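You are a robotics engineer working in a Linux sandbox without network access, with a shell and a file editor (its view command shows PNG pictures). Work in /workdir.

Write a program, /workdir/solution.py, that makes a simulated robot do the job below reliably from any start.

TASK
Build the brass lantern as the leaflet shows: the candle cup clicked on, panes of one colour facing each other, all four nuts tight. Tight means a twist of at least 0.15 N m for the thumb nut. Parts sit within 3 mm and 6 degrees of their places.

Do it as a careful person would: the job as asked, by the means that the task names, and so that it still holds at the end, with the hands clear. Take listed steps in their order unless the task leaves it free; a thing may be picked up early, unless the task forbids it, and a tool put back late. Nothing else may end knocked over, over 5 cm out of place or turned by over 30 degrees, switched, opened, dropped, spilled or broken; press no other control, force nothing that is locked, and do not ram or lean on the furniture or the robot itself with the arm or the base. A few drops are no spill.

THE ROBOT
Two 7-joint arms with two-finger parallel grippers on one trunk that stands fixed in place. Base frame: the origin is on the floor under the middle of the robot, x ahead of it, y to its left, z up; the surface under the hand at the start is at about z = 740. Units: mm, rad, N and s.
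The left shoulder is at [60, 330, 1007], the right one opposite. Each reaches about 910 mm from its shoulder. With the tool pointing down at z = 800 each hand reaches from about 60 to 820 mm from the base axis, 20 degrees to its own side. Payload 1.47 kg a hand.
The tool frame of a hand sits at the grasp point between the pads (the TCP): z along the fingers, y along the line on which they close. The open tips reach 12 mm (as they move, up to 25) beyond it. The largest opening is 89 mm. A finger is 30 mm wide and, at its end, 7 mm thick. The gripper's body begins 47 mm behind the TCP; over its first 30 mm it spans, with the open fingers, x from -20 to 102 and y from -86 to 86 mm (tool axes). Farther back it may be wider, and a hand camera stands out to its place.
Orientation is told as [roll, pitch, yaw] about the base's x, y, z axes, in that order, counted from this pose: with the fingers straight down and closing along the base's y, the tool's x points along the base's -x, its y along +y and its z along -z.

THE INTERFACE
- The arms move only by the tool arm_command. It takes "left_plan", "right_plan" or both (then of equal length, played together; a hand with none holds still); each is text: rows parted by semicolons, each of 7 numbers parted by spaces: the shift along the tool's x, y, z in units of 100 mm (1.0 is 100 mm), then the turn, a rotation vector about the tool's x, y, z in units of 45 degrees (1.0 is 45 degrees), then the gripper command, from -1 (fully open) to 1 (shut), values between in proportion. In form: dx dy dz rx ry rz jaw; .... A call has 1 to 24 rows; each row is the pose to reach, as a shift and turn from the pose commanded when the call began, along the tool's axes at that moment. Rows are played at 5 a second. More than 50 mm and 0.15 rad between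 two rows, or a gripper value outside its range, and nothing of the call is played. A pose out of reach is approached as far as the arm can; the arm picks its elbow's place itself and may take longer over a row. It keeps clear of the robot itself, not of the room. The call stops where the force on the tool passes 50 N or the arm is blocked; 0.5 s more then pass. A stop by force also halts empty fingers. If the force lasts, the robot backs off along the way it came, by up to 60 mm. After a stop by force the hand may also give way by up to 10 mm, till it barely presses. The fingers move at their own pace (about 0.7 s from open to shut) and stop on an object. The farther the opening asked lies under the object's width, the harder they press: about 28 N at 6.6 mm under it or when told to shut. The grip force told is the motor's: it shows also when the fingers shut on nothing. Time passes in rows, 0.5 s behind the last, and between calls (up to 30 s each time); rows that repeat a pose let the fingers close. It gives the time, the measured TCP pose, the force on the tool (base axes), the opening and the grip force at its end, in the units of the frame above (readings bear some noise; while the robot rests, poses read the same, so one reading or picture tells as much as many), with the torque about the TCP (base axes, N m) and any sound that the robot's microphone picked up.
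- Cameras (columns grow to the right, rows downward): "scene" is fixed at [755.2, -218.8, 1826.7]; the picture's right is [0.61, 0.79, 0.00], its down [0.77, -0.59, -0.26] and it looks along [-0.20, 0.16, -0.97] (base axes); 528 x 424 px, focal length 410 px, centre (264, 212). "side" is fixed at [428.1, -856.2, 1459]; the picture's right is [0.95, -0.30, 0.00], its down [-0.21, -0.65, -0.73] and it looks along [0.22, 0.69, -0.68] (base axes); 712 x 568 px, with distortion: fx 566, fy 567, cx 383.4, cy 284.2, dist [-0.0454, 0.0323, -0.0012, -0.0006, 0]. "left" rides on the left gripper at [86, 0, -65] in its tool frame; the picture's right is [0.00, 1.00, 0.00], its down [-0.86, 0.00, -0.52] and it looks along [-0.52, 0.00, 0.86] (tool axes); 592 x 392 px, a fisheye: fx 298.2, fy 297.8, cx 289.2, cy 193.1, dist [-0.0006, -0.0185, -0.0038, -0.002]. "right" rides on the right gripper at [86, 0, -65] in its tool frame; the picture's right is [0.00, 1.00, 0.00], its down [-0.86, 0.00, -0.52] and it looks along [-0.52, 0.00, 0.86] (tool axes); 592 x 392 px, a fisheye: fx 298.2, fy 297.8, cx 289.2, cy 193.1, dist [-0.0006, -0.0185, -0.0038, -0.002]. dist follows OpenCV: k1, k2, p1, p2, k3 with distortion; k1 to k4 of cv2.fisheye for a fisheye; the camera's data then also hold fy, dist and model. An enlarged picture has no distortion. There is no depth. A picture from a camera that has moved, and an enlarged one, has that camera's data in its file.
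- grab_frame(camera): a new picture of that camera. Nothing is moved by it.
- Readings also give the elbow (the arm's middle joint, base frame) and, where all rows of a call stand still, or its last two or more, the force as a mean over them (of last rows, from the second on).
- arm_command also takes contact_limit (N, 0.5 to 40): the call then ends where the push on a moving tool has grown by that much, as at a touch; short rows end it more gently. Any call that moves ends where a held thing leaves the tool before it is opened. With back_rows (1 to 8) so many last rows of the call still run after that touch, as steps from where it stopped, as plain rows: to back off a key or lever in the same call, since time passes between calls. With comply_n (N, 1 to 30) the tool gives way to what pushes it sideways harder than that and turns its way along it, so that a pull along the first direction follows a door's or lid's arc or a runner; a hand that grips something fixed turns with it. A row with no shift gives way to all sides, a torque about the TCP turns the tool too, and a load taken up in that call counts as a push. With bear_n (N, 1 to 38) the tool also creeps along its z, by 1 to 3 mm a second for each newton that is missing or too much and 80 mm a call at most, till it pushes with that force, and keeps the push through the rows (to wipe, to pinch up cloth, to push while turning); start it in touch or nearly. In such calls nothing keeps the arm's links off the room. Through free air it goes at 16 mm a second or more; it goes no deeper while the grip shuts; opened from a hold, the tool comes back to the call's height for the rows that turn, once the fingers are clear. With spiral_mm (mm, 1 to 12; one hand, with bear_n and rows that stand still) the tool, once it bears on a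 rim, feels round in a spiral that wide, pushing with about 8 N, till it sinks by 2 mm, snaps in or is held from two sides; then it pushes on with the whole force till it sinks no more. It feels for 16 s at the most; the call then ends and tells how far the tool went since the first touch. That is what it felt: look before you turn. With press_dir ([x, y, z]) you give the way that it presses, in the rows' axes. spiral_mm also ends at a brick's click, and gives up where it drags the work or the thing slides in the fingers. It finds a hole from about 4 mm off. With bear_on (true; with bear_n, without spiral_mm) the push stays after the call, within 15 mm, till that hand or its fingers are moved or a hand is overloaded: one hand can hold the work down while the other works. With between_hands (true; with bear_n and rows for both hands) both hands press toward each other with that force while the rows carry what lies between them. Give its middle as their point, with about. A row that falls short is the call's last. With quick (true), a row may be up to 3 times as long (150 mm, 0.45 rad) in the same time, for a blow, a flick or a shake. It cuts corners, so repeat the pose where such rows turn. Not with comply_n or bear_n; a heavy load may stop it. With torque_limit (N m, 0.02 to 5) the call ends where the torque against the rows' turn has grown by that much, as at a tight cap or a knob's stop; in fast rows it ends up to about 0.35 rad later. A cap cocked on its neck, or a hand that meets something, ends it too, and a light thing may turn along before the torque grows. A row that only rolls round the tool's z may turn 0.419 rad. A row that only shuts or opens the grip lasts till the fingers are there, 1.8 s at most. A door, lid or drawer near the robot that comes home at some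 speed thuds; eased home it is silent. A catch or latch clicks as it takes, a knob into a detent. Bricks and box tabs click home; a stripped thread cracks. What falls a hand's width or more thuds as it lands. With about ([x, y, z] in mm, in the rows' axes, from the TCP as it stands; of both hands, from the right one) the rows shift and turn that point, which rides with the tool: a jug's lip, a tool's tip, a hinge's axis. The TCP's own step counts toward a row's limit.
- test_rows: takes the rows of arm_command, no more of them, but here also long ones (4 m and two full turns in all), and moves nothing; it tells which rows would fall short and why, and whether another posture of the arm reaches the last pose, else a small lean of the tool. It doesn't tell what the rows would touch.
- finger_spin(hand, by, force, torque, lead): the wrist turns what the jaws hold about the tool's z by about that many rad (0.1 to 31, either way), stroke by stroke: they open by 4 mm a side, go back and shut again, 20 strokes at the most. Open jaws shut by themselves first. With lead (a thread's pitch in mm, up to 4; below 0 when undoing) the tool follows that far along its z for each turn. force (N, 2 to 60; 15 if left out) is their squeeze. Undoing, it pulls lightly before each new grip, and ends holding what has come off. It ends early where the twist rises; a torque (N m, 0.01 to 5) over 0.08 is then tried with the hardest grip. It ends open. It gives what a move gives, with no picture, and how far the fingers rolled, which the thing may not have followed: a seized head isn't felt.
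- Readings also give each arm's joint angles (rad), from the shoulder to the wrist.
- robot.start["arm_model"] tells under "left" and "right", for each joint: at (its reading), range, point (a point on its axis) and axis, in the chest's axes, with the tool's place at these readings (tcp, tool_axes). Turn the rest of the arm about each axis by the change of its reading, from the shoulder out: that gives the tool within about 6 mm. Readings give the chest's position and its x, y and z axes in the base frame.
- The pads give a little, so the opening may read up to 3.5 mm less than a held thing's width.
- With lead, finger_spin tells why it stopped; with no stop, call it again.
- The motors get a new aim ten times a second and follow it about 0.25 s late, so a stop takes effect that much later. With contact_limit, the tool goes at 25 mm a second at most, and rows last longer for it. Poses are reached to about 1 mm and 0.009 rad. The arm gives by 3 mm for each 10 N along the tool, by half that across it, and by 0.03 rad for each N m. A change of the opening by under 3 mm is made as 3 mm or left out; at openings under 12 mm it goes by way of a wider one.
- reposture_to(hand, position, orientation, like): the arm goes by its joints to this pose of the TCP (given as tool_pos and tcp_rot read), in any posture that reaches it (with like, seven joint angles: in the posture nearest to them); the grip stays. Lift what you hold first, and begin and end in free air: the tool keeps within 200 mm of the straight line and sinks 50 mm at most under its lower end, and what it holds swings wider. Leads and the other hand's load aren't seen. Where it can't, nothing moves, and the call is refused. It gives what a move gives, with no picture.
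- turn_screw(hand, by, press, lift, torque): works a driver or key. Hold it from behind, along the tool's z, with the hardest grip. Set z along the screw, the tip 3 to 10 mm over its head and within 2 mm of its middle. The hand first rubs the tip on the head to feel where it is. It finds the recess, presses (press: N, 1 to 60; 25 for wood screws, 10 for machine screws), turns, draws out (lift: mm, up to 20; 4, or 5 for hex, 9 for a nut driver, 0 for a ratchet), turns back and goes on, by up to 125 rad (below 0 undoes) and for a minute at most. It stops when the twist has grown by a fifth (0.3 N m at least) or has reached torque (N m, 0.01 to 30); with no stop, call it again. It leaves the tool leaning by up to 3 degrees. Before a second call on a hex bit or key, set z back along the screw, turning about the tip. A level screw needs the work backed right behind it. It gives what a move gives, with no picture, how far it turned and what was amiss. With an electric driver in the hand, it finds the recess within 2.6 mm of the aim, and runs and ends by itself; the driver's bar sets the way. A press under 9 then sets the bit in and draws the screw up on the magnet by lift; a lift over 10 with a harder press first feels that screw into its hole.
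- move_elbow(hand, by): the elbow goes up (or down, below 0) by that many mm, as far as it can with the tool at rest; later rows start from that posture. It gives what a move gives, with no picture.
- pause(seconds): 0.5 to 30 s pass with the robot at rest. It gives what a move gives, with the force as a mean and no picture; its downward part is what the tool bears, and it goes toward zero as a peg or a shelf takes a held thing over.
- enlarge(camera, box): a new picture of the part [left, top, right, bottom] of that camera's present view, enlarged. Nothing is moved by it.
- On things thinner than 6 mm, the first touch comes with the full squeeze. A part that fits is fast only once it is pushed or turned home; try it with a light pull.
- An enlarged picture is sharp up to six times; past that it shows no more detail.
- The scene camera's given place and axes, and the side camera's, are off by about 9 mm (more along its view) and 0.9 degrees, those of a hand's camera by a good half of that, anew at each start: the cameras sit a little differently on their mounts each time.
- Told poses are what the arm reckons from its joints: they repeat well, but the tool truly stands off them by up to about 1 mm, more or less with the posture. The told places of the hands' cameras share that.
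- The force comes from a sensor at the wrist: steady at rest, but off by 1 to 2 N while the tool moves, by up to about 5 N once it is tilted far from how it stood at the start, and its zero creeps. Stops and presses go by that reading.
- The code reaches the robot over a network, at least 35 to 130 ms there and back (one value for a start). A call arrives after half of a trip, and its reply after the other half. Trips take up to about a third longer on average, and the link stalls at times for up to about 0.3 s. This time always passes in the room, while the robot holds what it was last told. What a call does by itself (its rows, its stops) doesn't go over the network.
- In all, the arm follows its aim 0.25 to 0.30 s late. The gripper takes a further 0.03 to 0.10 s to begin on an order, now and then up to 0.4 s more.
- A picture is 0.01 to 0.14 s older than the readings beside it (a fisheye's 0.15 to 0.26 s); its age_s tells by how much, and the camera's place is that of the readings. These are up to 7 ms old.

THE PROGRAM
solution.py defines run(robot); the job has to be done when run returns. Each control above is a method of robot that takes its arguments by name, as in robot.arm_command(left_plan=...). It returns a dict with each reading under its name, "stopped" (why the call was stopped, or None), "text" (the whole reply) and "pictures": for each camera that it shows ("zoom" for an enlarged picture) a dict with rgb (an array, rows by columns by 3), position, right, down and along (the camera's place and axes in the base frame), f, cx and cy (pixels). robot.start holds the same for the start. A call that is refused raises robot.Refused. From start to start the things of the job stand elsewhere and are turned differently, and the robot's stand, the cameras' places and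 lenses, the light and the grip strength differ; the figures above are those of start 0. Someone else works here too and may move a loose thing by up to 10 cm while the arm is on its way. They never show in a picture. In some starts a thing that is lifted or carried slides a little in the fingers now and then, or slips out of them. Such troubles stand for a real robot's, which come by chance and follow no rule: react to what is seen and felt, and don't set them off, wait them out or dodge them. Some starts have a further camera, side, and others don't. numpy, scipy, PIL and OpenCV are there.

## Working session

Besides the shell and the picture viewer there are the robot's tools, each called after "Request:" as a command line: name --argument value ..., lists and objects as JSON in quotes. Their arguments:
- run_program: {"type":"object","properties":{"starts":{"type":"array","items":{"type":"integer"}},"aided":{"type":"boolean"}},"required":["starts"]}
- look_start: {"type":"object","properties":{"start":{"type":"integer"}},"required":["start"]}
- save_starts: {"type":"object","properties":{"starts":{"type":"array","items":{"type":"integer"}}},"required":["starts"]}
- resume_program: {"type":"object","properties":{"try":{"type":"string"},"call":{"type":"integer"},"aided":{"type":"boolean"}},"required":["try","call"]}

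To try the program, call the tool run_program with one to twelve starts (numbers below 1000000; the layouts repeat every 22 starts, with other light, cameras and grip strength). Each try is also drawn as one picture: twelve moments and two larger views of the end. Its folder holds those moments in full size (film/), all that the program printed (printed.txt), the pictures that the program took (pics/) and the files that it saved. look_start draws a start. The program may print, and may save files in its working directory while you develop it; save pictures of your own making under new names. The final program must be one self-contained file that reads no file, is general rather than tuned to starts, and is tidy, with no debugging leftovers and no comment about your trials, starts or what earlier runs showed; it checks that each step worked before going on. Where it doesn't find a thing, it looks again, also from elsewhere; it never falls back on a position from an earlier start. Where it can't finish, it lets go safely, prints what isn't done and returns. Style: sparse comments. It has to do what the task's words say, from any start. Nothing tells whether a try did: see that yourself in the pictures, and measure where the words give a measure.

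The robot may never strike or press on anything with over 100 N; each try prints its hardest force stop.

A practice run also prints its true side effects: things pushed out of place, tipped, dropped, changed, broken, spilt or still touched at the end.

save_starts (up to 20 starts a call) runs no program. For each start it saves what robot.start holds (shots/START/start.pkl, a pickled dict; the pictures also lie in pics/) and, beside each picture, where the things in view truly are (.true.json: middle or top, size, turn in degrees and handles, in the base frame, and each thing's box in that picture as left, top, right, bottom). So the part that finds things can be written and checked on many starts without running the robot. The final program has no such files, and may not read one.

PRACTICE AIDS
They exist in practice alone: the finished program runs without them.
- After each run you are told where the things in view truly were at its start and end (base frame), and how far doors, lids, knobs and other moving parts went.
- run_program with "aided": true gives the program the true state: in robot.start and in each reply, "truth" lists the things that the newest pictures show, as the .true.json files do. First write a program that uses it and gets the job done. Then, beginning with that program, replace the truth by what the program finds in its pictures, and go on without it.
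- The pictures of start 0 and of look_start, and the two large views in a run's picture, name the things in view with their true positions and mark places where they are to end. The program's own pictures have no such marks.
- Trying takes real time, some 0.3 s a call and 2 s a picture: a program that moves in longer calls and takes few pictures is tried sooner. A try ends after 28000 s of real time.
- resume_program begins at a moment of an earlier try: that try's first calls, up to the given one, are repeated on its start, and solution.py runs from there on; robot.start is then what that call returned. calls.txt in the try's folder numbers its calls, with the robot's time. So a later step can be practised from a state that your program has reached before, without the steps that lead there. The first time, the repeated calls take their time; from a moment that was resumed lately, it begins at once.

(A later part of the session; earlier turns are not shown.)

View /workdir/v/a.png

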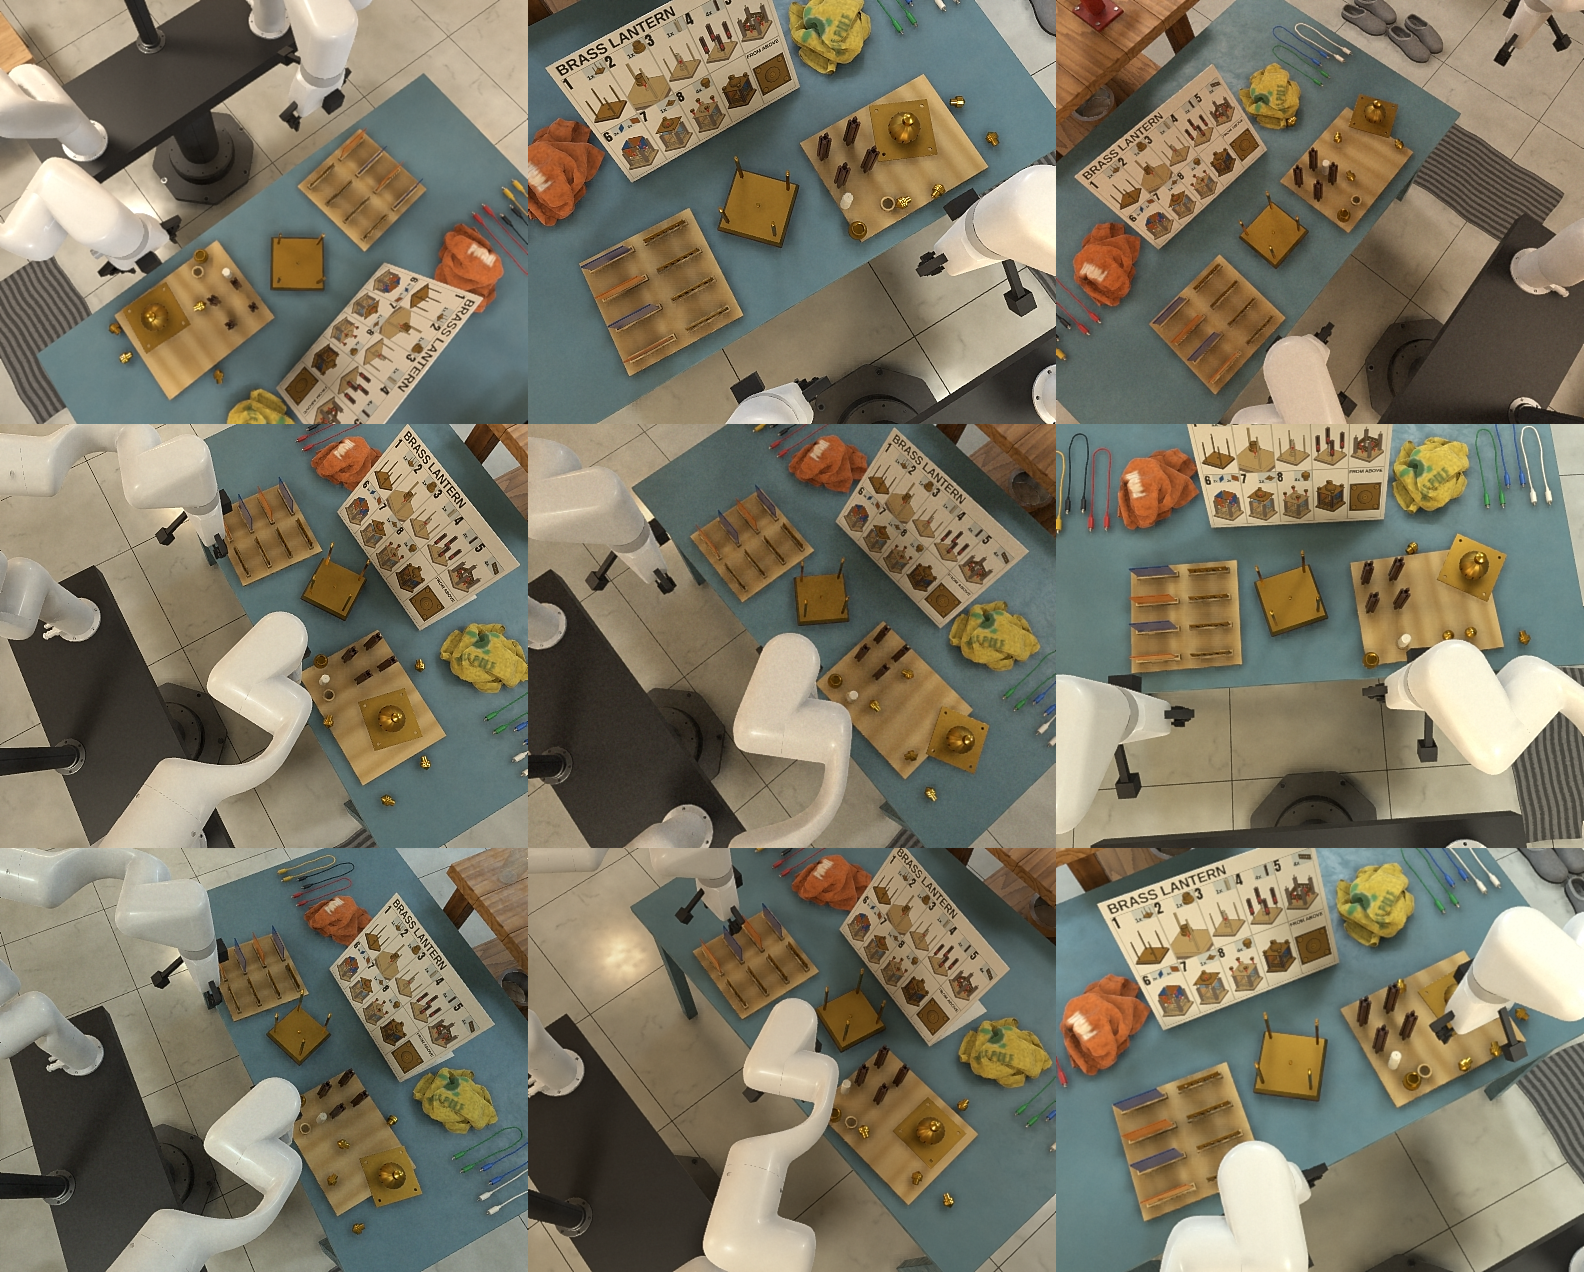

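View /workdir/v/b.png

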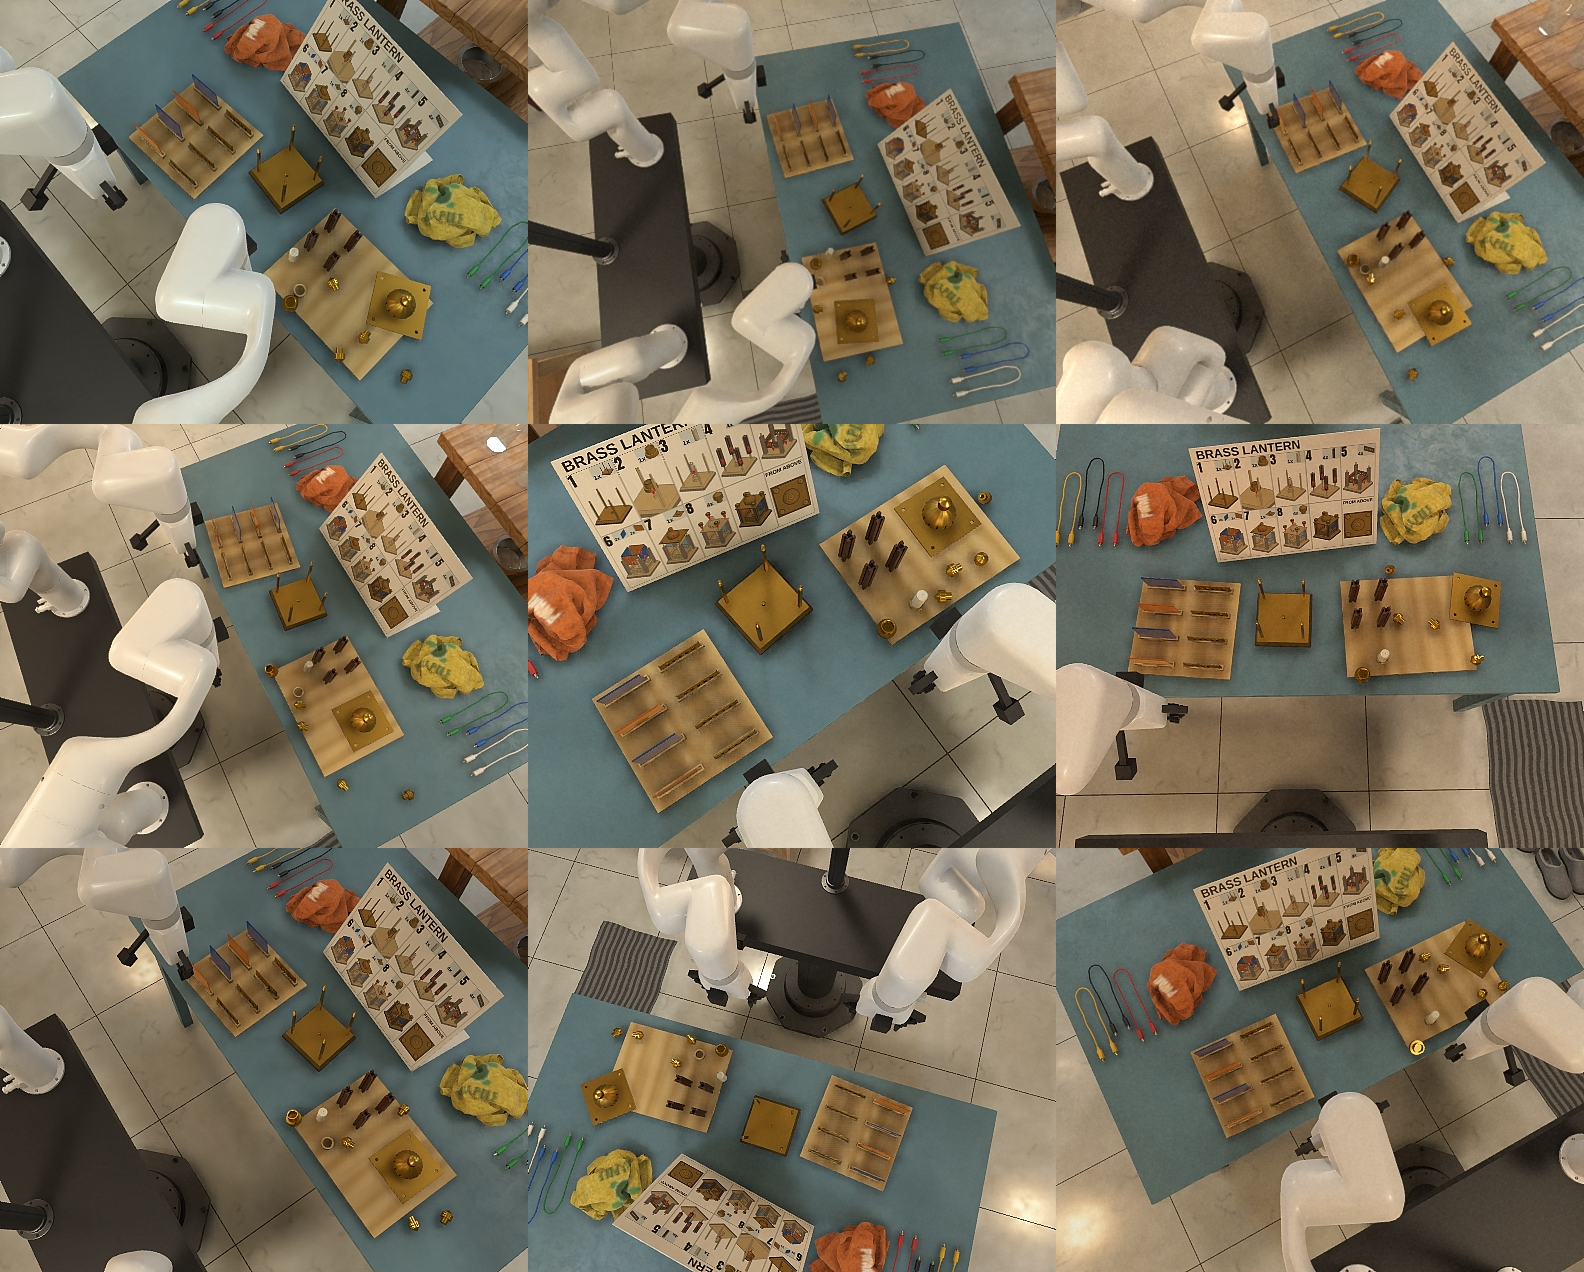

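```bash
cd /workdir; python3 -c "
import json,glob
for i in range(20):
    th={}
    for c in ['scene','side','right','left']:
        for t in json.load(open(f'shots/{i}/pics/000_{c}.true.json'))['things']:
            th[(t['name'],tuple(t['centre']))]=t
    print('---',i)
    s=''
    last=None
    for k in sorted(th):
        t=th[k]
        if k[0]!=last: s+=f' | {k[0]} {[int(x) for x in t[\"size\"]]}:'
        last=k[0]
        s+=' (%d,%d,%d y%d)'%(*t['centre'],t['yaw'])
    print(s)
"
```

```text
--- 0
 | blue pane [88, 3, 72]: (606,259,785 y-84) (733,273,785 y-84) | candle cup [38, 38, 27]: (531,-258,762 y-16) | corner post [18, 18, 110]: (650,-293,804 y-90) (650,-227,804 y-90) (720,-293,804 y-90) (720,-227,804 y-90) | domed roof [128, 128, 74]: (588,-437,786 y176) | lantern foot [140, 140, 152]: (699,-69,816 y142) | orange pane [88, 3, 72]: (537,251,785 y-84) (668,265,785 y-84) | pierced panel [88, 3, 36]: (552,132,767 y-84) (617,139,767 y-84) (683,146,767 y-84) (748,154,767 y-84) | short candle [21, 21, 60]: (612,-229,779 y161)
--- 1
 | blue pane [88, 3, 72]: (616,313,785 y-93) (745,307,785 y-93) | candle cup [38, 38, 27]: (544,-155,762 y163) | corner post [18, 18, 110]: (650,-243,804 y-90) (650,-177,804 y-90) (720,-243,804 y-90) (720,-177,804 y-90) | domed roof [128, 128, 74]: (682,-357,786 y-113) | lantern foot [140, 140, 152]: (692,-4,816 y44) | orange pane [88, 3, 72]: (547,316,785 y-93) (679,310,785 y-93) | pierced panel [88, 3, 36]: (544,196,767 y-93) (609,193,767 y-93) (675,190,767 y-93) (741,187,767 y-93) | short candle [21, 21, 60]: (605,-163,779 y134)
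--- 2
 | blue pane [88, 3, 72]: (615,364,785 y-94) (743,356,785 y-94) | candle cup [38, 38, 27]: (560,-130,762 y-90) | corner post [18, 18, 110]: (650,-193,804 y-90) (650,-127,804 y-90) (720,-193,804 y-90) (720,-127,804 y-90) | domed roof [128, 128, 74]: (686,-450,784 y-68) | lantern foot [140, 140, 152]: (679,33,816 y89) | orange pane [88, 3, 72]: (546,369,785 y-94) (677,360,785 y-94) | pierced panel [88, 3, 36]: (539,249,767 y-94) (605,245,767 y-94) (671,240,767 y-94) (737,236,767 y-94) | short candle [21, 21, 60]: (685,-206,779 y0)
--- 3
 | blue pane [88, 3, 72]: (615,369,785 y-94) (743,361,785 y-94) | candle cup [38, 38, 27]: (588,-101,762 y-10) | corner post [18, 18, 110]: (650,-193,804 y-90) (650,-127,804 y-90) (720,-193,804 y-90) (720,-127,804 y-90) | domed roof [128, 128, 74]: (667,-316,786 y167) | lantern foot [140, 140, 152]: (727,60,816 y-148) | orange pane [88, 3, 72]: (545,374,785 y-94) (677,365,785 y-94) | pierced panel [88, 3, 36]: (539,254,767 y-94) (605,250,767 y-94) (671,246,767 y-94) (737,241,767 y-94) | short candle [21, 21, 60]: (566,-150,779 y-119)
--- 4
 | blue pane [88, 3, 72]: (614,228,785 y-91) (742,225,785 y-91) | candle cup [38, 38, 27]: (569,-278,762 y-87) | corner post [18, 18, 110]: (659,-270,804 y-87) (663,-336,804 y-87) (729,-266,804 y-87) (733,-332,804 y-87) | domed roof [128, 128, 74]: (713,-586,784 y118) | lantern foot [140, 140, 152]: (688,-83,816 y-124) | orange pane [88, 3, 72]: (544,230,785 y-91) (676,227,785 y-91) | pierced panel [88, 3, 36]: (543,110,767 y-91) (609,108,767 y-91) (675,107,767 y-91) (741,105,767 y-91) | short candle [21, 21, 60]: (572,-336,779 y-87)
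--- 5
 | blue pane [88, 3, 72]: (621,316,785 y-89) (749,318,785 y-89) | candle cup [38, 38, 27]: (518,-164,762 y-176) | corner post [18, 18, 110]: (639,-172,804 y-86) (644,-238,804 y-86) (709,-167,804 y-86) (713,-233,804 y-86) | domed roof [128, 128, 74]: (726,-424,786 y61) | lantern foot [140, 140, 152]: (674,10,816 y15) | orange pane [88, 3, 72]: (551,314,785 y-89) (683,317,785 y-89) | pierced panel [88, 3, 36]: (555,194,767 y-89) (621,196,767 y-89) (687,197,767 y-89) (753,198,767 y-89) | short candle [21, 21, 60]: (554,-240,779 y-86)
--- 6
 | blue pane [88, 3, 72]: (611,418,785 y-93) (739,411,785 y-93) | candle cup [38, 38, 27]: (573,-67,762 y157) | corner post [18, 18, 110]: (638,-77,804 y-87) (642,-143,804 y-87) (708,-73,804 y-87) (712,-139,804 y-87) | domed roof [128, 128, 74]: (700,-350,786 y170) | lantern foot [140, 140, 152]: (666,116,816 y-161) | orange pane [88, 3, 72]: (542,421,785 y-93) (673,414,785 y-93) | pierced panel [88, 3, 36]: (537,301,767 y-93) (603,298,767 y-93) (669,295,767 y-93) (735,291,767 y-93) | short candle [21, 21, 60]: (601,-139,779 y112)
--- 7
 | blue pane [88, 3, 72]: (620,328,785 y-95) (748,318,785 y-95) | candle cup [38, 38, 27]: (527,-200,762 y-84) | corner post [18, 18, 110]: (633,-176,804 y-87) (636,-242,804 y-87) (702,-172,804 y-87) (706,-237,804 y-87) | domed roof [128, 128, 74]: (680,-381,786 y-87) | lantern foot [140, 140, 152]: (732,-29,816 y-10) | orange pane [88, 3, 72]: (551,334,785 y-95) (682,323,785 y-95) | pierced panel [88, 3, 36]: (543,214,767 y-95) (609,209,767 y-95) (674,203,767 y-95) (740,198,767 y-95) | short candle [21, 21, 60]: (590,-169,779 y54)
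--- 8
 | blue pane [88, 3, 72]: (634,322,785 y-96) (762,310,785 y-96) | candle cup [38, 38, 27]: (553,-204,762 y-92) | corner post [18, 18, 110]: (650,-243,804 y-90) (650,-177,804 y-90) (720,-243,804 y-90) (720,-177,804 y-90) | domed roof [128, 128, 74]: (669,-390,786 y-176) | lantern foot [140, 140, 152]: (702,4,816 y145) | orange pane [88, 3, 72]: (565,329,785 y-96) (697,316,785 y-96) | pierced panel [88, 3, 36]: (555,209,767 y-96) (621,203,767 y-96) (687,196,767 y-96) (753,190,767 y-96) | short candle [21, 21, 60]: (604,-188,779 y-75)
--- 9
 | blue pane [88, 3, 72]: (610,296,785 y-87) (738,303,785 y-87) | candle cup [38, 38, 27]: (523,-244,762 y119) | corner post [18, 18, 110]: (650,-243,804 y-90) (650,-177,804 y-90) (720,-243,804 y-90) (720,-177,804 y-90) | domed roof [128, 128, 74]: (707,-417,786 y-150) | lantern foot [140, 140, 152]: (736,-9,816 y173) | orange pane [88, 3, 72]: (541,292,785 y-87) (672,299,785 y-87) | pierced panel [88, 3, 36]: (549,172,767 y-87) (615,176,767 y-87) (681,179,767 y-87) (747,183,767 y-87) | short candle [21, 21, 60]: (603,-170,779 y-79)
--- 10
 | blue pane [88, 3, 72]: (600,320,785 y-86) (728,331,785 y-86) | candle cup [38, 38, 27]: (560,-180,762 y-90) | corner post [18, 18, 110]: (650,-243,804 y-90) (650,-177,804 y-90) (720,-243,804 y-90) (720,-177,804 y-90) | domed roof [128, 128, 74]: (645,-376,786 y-98) | lantern foot [140, 140, 152]: (712,-20,816 y-74) | orange pane [88, 3, 72]: (531,315,785 y-86) (663,325,785 y-86) | pierced panel [88, 3, 36]: (542,196,767 y-86) (608,201,767 y-86) (674,206,767 y-86) (739,211,767 y-86) | short candle [21, 21, 60]: (609,-155,779 y-70)
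--- 11
 | blue pane [88, 3, 72]: (623,309,785 y-92) (752,304,785 y-92) | candle cup [38, 38, 27]: (547,-199,762 y-79) | corner post [18, 18, 110]: (651,-173,804 y-88) (654,-239,804 y-88) (721,-170,804 y-88) (724,-236,804 y-88) | domed roof [128, 128, 74]: (687,-435,786 y0) | lantern foot [140, 140, 152]: (710,-8,816 y117) | orange pane [88, 3, 72]: (554,312,785 y-92) (686,307,785 y-92) | pierced panel [88, 3, 36]: (551,192,767 y-92) (617,190,767 y-92) (683,187,767 y-92) (748,184,767 y-92) | short candle [21, 21, 60]: (616,-246,779 y140)
--- 12
 | blue pane [88, 3, 72]: (626,320,785 y-99) (753,300,785 y-99) | candle cup [38, 38, 27]: (517,-147,760 y-166) | corner post [18, 18, 110]: (650,-243,804 y-90) (650,-177,804 y-90) (720,-243,804 y-90) (720,-177,804 y-90) | domed roof [128, 128, 74]: (685,-385,786 y-90) | lantern foot [140, 140, 152]: (687,7,816 y-5) | orange pane [88, 3, 72]: (557,331,785 y-99) (687,310,785 y-99) | pierced panel [88, 3, 36]: (540,213,767 y-99) (605,202,767 y-99) (670,192,767 y-99) (735,181,767 y-99) | short candle [21, 21, 60]: (614,-188,779 y-130)
--- 13
 | blue pane [88, 3, 72]: (622,320,785 y-92) (750,316,785 y-92) | candle cup [38, 38, 27]: (565,-161,762 y141) | corner post [18, 18, 110]: (662,-247,804 y-91) (664,-181,804 y-91) (732,-249,804 y-91) (734,-183,804 y-91) | domed roof [128, 128, 74]: (694,-390,786 y-91) | lantern foot [140, 140, 152]: (742,8,816 y-174) | orange pane [88, 3, 72]: (552,322,785 y-92) (684,318,785 y-92) | pierced panel [88, 3, 36]: (550,202,767 y-92) (616,200,767 y-92) (682,198,767 y-92) (748,196,767 y-92) | short candle [21, 21, 60]: (572,-240,779 y-91)
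--- 14
 | blue pane [88, 3, 72]: (627,307,785 y-94) (756,297,785 y-94) | candle cup [38, 38, 27]: (526,-192,762 y-40) | corner post [18, 18, 110]: (653,-177,804 y-87) (657,-243,804 y-87) (723,-174,804 y-87) (727,-240,804 y-87) | domed roof [128, 128, 74]: (718,-493,784 y80) | lantern foot [140, 140, 152]: (671,-1,816 y-2) | orange pane [88, 3, 72]: (558,313,785 y-94) (690,303,785 y-94) | pierced panel [88, 3, 36]: (550,193,767 y-94) (616,188,767 y-94) (682,183,767 y-94) (748,178,767 y-94) | short candle [21, 21, 60]: (566,-243,779 y-87)
--- 15
 | blue pane [88, 3, 72]: (607,317,785 y-85) (736,328,785 y-85) | candle cup [38, 38, 27]: (529,-140,760 y21) | corner post [18, 18, 110]: (650,-243,804 y-90) (650,-177,804 y-90) (720,-243,804 y-90) (720,-177,804 y-90) | domed roof [128, 128, 74]: (685,-385,786 y-90) | lantern foot [140, 140, 152]: (713,2,816 y9) | orange pane [88, 3, 72]: (538,311,785 y-85) (670,322,785 y-85) | pierced panel [88, 3, 36]: (550,192,767 y-85) (616,197,767 y-85) (682,203,767 y-85) (747,208,767 y-85) | short candle [21, 21, 60]: (585,-178,779 y63)
--- 16
 | blue pane [88, 3, 72]: (626,323,785 y-97) (754,308,785 y-97) | candle cup [38, 38, 27]: (530,-180,762 y21) | corner post [18, 18, 110]: (650,-243,804 y-90) (650,-177,804 y-90) (720,-243,804 y-90) (720,-177,804 y-90) | domed roof [128, 128, 74]: (749,-455,786 y38) | lantern foot [140, 140, 152]: (700,18,816 y-2) | orange pane [88, 3, 72]: (557,331,785 y-97) (688,316,785 y-97) | pierced panel [88, 3, 36]: (545,212,767 y-97) (610,204,767 y-97) (676,196,767 y-97) (741,189,767 y-97) | short candle [21, 21, 60]: (607,-152,779 y89)
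--- 17
 | blue pane [88, 3, 72]: (629,378,785 y-93) (757,371,785 y-93) | candle cup [38, 38, 27]: (509,-101,759 y-172) | corner post [18, 18, 110]: (647,-179,804 y-92) (649,-113,804 y-92) (717,-181,804 y-92) (719,-115,804 y-92) | domed roof [128, 128, 74]: (675,-391,786 y-155) | lantern foot [140, 140, 152]: (720,49,816 y87) | orange pane [88, 3, 72]: (560,382,785 y-93) (691,375,785 y-93) | pierced panel [88, 3, 36]: (554,262,767 y-93) (620,259,767 y-93) (686,255,767 y-93) (752,251,767 y-93) | short candle [21, 21, 60]: (557,-172,779 y-92)
--- 18
 | blue pane [88, 3, 72]: (602,305,785 y-89) (731,306,785 y-89) | candle cup [38, 38, 27]: (512,-167,760 y-15) | corner post [18, 18, 110]: (650,-243,804 y-90) (650,-177,804 y-90) (720,-243,804 y-90) (720,-177,804 y-90) | domed roof [128, 128, 74]: (695,-461,786 y45) | lantern foot [140, 140, 152]: (684,-23,816 y109) | orange pane [88, 3, 72]: (533,304,785 y-89) (665,305,785 y-89) | pierced panel [88, 3, 36]: (536,184,767 y-89) (602,185,767 y-89) (668,185,767 y-89) (734,186,767 y-89) | short candle [21, 21, 60]: (608,-226,779 y-114)
--- 19
 | blue pane [88, 3, 72]: (633,315,785 y-96) (761,302,785 y-96) | candle cup [38, 38, 27]: (512,-147,759 y-97) | corner post [18, 18, 110]: (654,-238,804 y-91) (655,-172,804 y-91) (724,-239,804 y-91) (725,-173,804 y-91) | domed roof [128, 128, 74]: (736,-367,786 y27) | lantern foot [140, 140, 152]: (743,-16,816 y160) | orange pane [88, 3, 72]: (564,322,785 y-96) (695,308,785 y-96) | pierced panel [88, 3, 36]: (553,202,767 y-96) (619,196,767 y-96) (685,189,767 y-96) (750,182,767 y-96) | short candle [21, 21, 60]: (602,-178,779 y3)
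```

```bash
cd /workdir; cat > solution.py <<'E'
import numpy as np
from PIL import Image
def run(robot):
    print([k for k in robot.start])
    if 'truth' in robot.start:
        import json
        print(json.dumps(robot.start['truth'],default=str))
    print([m for m in dir(robot) if not m.startswith('_')])
    for cam,box in [('scene',[10,0,280,190]),('scene',[30,20,160,110]),('scene',[140,0,270,90]),('scene',[70,80,190,185]),('scene',[170,40,280,140]),('scene',[270,70,470,250]),('scene',[180,140,280,260]),('scene',[40,200,230,380])]:
        r=robot.enlarge(camera=cam,box=box)
        p=r['pictures']['zoom']
        print({k:(v if k!='rgb' else v.shape) for k,v in p.items()}, r['text'])
E
```

```text
(no output)
```

Request:
run_program --starts '[1]' --aided true

```text
start 1: the program ran to its end; ended at 1 s after 8 calls; force stops 0; side effects: none; picture: runs/002_start1/film.png
truly, at the start (base frame, mm): lantern foot middle [692.0, -4.0, 816.0], turned 44.0 degrees; short candle middle [605.0, -163.0, 779.0], turned 134.0 degrees; corner post middle [720.0, -243.0, 804.0], turned -90.0 degrees; pierced panel middle [544.0, 196.0, 767.0], turned -93.0 degrees; orange pane middle [547.0, 316.0, 785.0], turned -93.0 degrees; corner post middle [720.0, -177.0, 804.0], turned -90.0 degrees; pierced panel middle [609.0, 193.0, 767.0], turned -93.0 degrees; blue pane middle [616.0, 313.0, 785.0], turned -93.0 degrees; corner post middle [650.0, -177.0, 804.0], turned -90.0 degrees; pierced panel middle [675.0, 190.0, 767.0], turned -93.0 degrees; orange pane middle [679.0, 310.0, 785.0], turned -93.0 degrees; corner post middle [650.0, -243.0, 804.0], turned -90.0 degrees; pierced panel middle [741.0, 187.0, 767.0], turned -93.0 degrees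; blue pane middle [745.0, 307.0, 785.0], turned -93.0 degrees; domed roof middle [682.0, -357.0, 786.0], turned -113.0 degrees; candle cup middle [544.0, -155.0, 762.0], turned 163.0 degrees
truly, at the end (base frame, mm): lantern foot middle [692.0, -4.0, 816.0], turned 44.0 degrees; short candle middle [605.0, -163.0, 779.0], turned 134.0 degrees; corner post middle [720.0, -243.0, 804.0], turned -90.0 degrees; pierced panel middle [544.0, 196.0, 767.0], turned -93.0 degrees; orange pane middle [547.0, 316.0, 785.0], turned -93.0 degrees; corner post middle [720.0, -177.0, 804.0], turned -90.0 degrees; pierced panel middle [609.0, 193.0, 767.0], turned -93.0 degrees; blue pane middle [616.0, 313.0, 785.0], turned -93.0 degrees; corner post middle [650.0, -177.0, 804.0], turned -90.0 degrees; pierced panel middle [675.0, 190.0, 767.0], turned -93.0 degrees; orange pane middle [679.0, 310.0, 785.0], turned -93.0 degrees; corner post middle [650.0, -243.0, 804.0], turned -90.0 degrees; pierced panel middle [741.0, 187.0, 767.0], turned -93.0 degrees; blue pane middle [745.0, 307.0, 785.0], turned -93.0 degrees; domed roof middle [682.0, -357.0, 786.0], turned -113.0 degrees; candle cup middle [544.0, -155.0, 762.0], turned 163.0 degrees
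 "yaw": 163.0, "tilt": 0, "foot_top_z": [749.0, 776.0]}]
['Refused', 'start']
{'position': array([ 438.6,   62.8, 1838.9]), 'right': array([-0.4968, -0.8678,  0.    ]), 'down': array([-0.8457,  0.4841, -0.2246]), 'along': array([ 0.1949, -0.1116, -0.9744]), 'f': 1042.1, 'cx': 496.7, 'cy': 414.6, 'age_s': 0.056, 'rgb': (424, 528, 3)} 1.96 times; it has an f, cx and cy of its own
{'position': array([ 438.6,   62.8, 1838.9]), 'right': array([-0.4968, -0.8678,  0.    ]), 'down': array([-0.8457,  0.4841, -0.2246]), 'along': array([ 0.1949, -0.1116, -0.9744]), 'f': 2164.3, 'cx': 950.4, 'cy': 809.0, 'age_s': 0.116, 'rgb': (424, 528, 3)} 4.06 times; it has an f, cx and cy of its own
{'position': array([ 438.6,   62.8, 1838.9]), 'right': array([-0.4968, -0.8678,  0.    ]), 'down': array([-0.8457,  0.4841, -0.2246]), 'along': array([ 0.1949, -0.1116, -0.9744]), 'f': 2164.3, 'cx': 503.6, 'cy': 861.0, 'age_s': 0.109, 'rgb': (424, 528, 3)} 4.06 times; it has an f, cx and cy of its own
{'position': array([ 438.6,   62.8, 1838.9]), 'right': array([-0.4968, -0.8678,  0.    ]), 'down': array([-0.8457,  0.4841, -0.2246]), 'along': array([ 0.1949, -0.1116, -0.9744]), 'f': 2151.8, 'cx': 805.1, 'cy': 533.0, 'age_s': 0.056, 'rgb': (424, 528, 3)} 4.04 times; it has an f, cx and cy of its own
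{'position': array([ 438.6,   62.8, 1838.9]), 'right': array([-0.4968, -0.8678,  0.    ]), 'down': array([-0.8457,  0.4841, -0.2246]), 'along': array([ 0.1949, -0.1116, -0.9744]), 'f': 2259.4, 'cx': 429.4, 'cy': 729.3, 'age_s': 0.116, 'rgb': (424, 528, 3)} 4.24 times; it has an f, cx and cy of its own
{'position': array([ 438.6,   62.8, 1838.9]), 'right': array([-0.4968, -0.8678,  0.    ]), 'down': array([-0.8457,  0.4841, -0.2246]), 'along': array([ 0.1949, -0.1116, -0.9744]), 'f': 1255.2, 'cx': 14.3, 'cy': 334.5, 'age_s': 0.052, 'rgb': (424, 528, 3)} 2.36 times; it has an f, cx and cy of its own
{'position': array([ 438.6,   62.8, 1838.9]), 'right': array([-0.4968, -0.8678,  0.    ]), 'down': array([-0.8457,  0.4841, -0.2246]), 'along': array([ 0.1949, -0.1116, -0.9744]), 'f': 1882.8, 'cx': 384.1, 'cy': 254.4, 'age_s': 0.065, 'rgb': (424, 528, 3)} 3.53 times; it has an f, cx and cy of its own
{'position': array([ 438.6,   62.8, 1838.9]), 'right': array([-0.4968, -0.8678,  0.    ]), 'down': array([-0.8457,  0.4841, -0.2246]), 'along': array([ 0.1949, -0.1116, -0.9744]), 'f': 1255.2, 'cx': 567.9, 'cy': 28.3, 'age_s': 0.058, 'rgb': (424, 528, 3)} 2.36 times; it has an f, cx and cy of its own
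```

```bash
cd /workdir; ls -R runs/002_start1; cat runs/002_start1/calls.txt; python3 -c "
import cv2,glob,numpy as np
f=sorted(glob.glob('runs/002_start1/pics/*zoom*.png'));print(f)
ims=[cv2.resize(cv2.imread(x),None,fx=1.5,fy=1.5,interpolation=cv2.INTER_CUBIC) for x in f]
cv2.imwrite('v/a.png',np.vstack([np.hstack(ims[1:3]),np.hstack(ims[3:5])]))
cv2.imwrite('v/b.png',np.vstack([np.hstack([ims[0],ims[5]]),np.hstack(ims[6:8])]))
"
```

```text
runs/002_start1:
calls.txt
film
film.png
pics
printed.txt
solution.py

runs/002_start1/film:
00_0s.png
01_0s.png
02_0s.png
03_0s.png
04_0s.png
05_0s.png
06_1s.png
07_1s.png
08_1s.png
09_1s.png
10_1s.png
11_1s.png

runs/002_start1/pics:
000_left.json
000_left.png
000_right.json
000_right.png
000_scene.json
000_scene.png
000_side.json
000_side.png
001_zoom.json
001_zoom.png
002_zoom.json
002_zoom.png
003_zoom.json
003_zoom.png
004_zoom.json
004_zoom.png
005_zoom.json
005_zoom.png
006_zoom.json
006_zoom.png
007_zoom.json
007_zoom.png
008_zoom.json
008_zoom.png
1 0.1 s enlarge
2 0.1 s enlarge
3 0.2 s enlarge
4 0.3 s enlarge
5 0.3 s enlarge
6 0.4 s enlarge
7 0.5 s enlarge
8 0.6 s enlarge
['runs/002_start1/pics/001_zoom.png', 'runs/002_start1/pics/002_zoom.png', 'runs/002_start1/pics/003_zoom.png', 'runs/002_start1/pics/004_zoom.png', 'runs/002_start1/pics/005_zoom.png', 'runs/002_start1/pics/006_zoom.png', 'runs/002_start1/pics/007_zoom.png', 'runs/002_start1/pics/008_zoom.png']
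```

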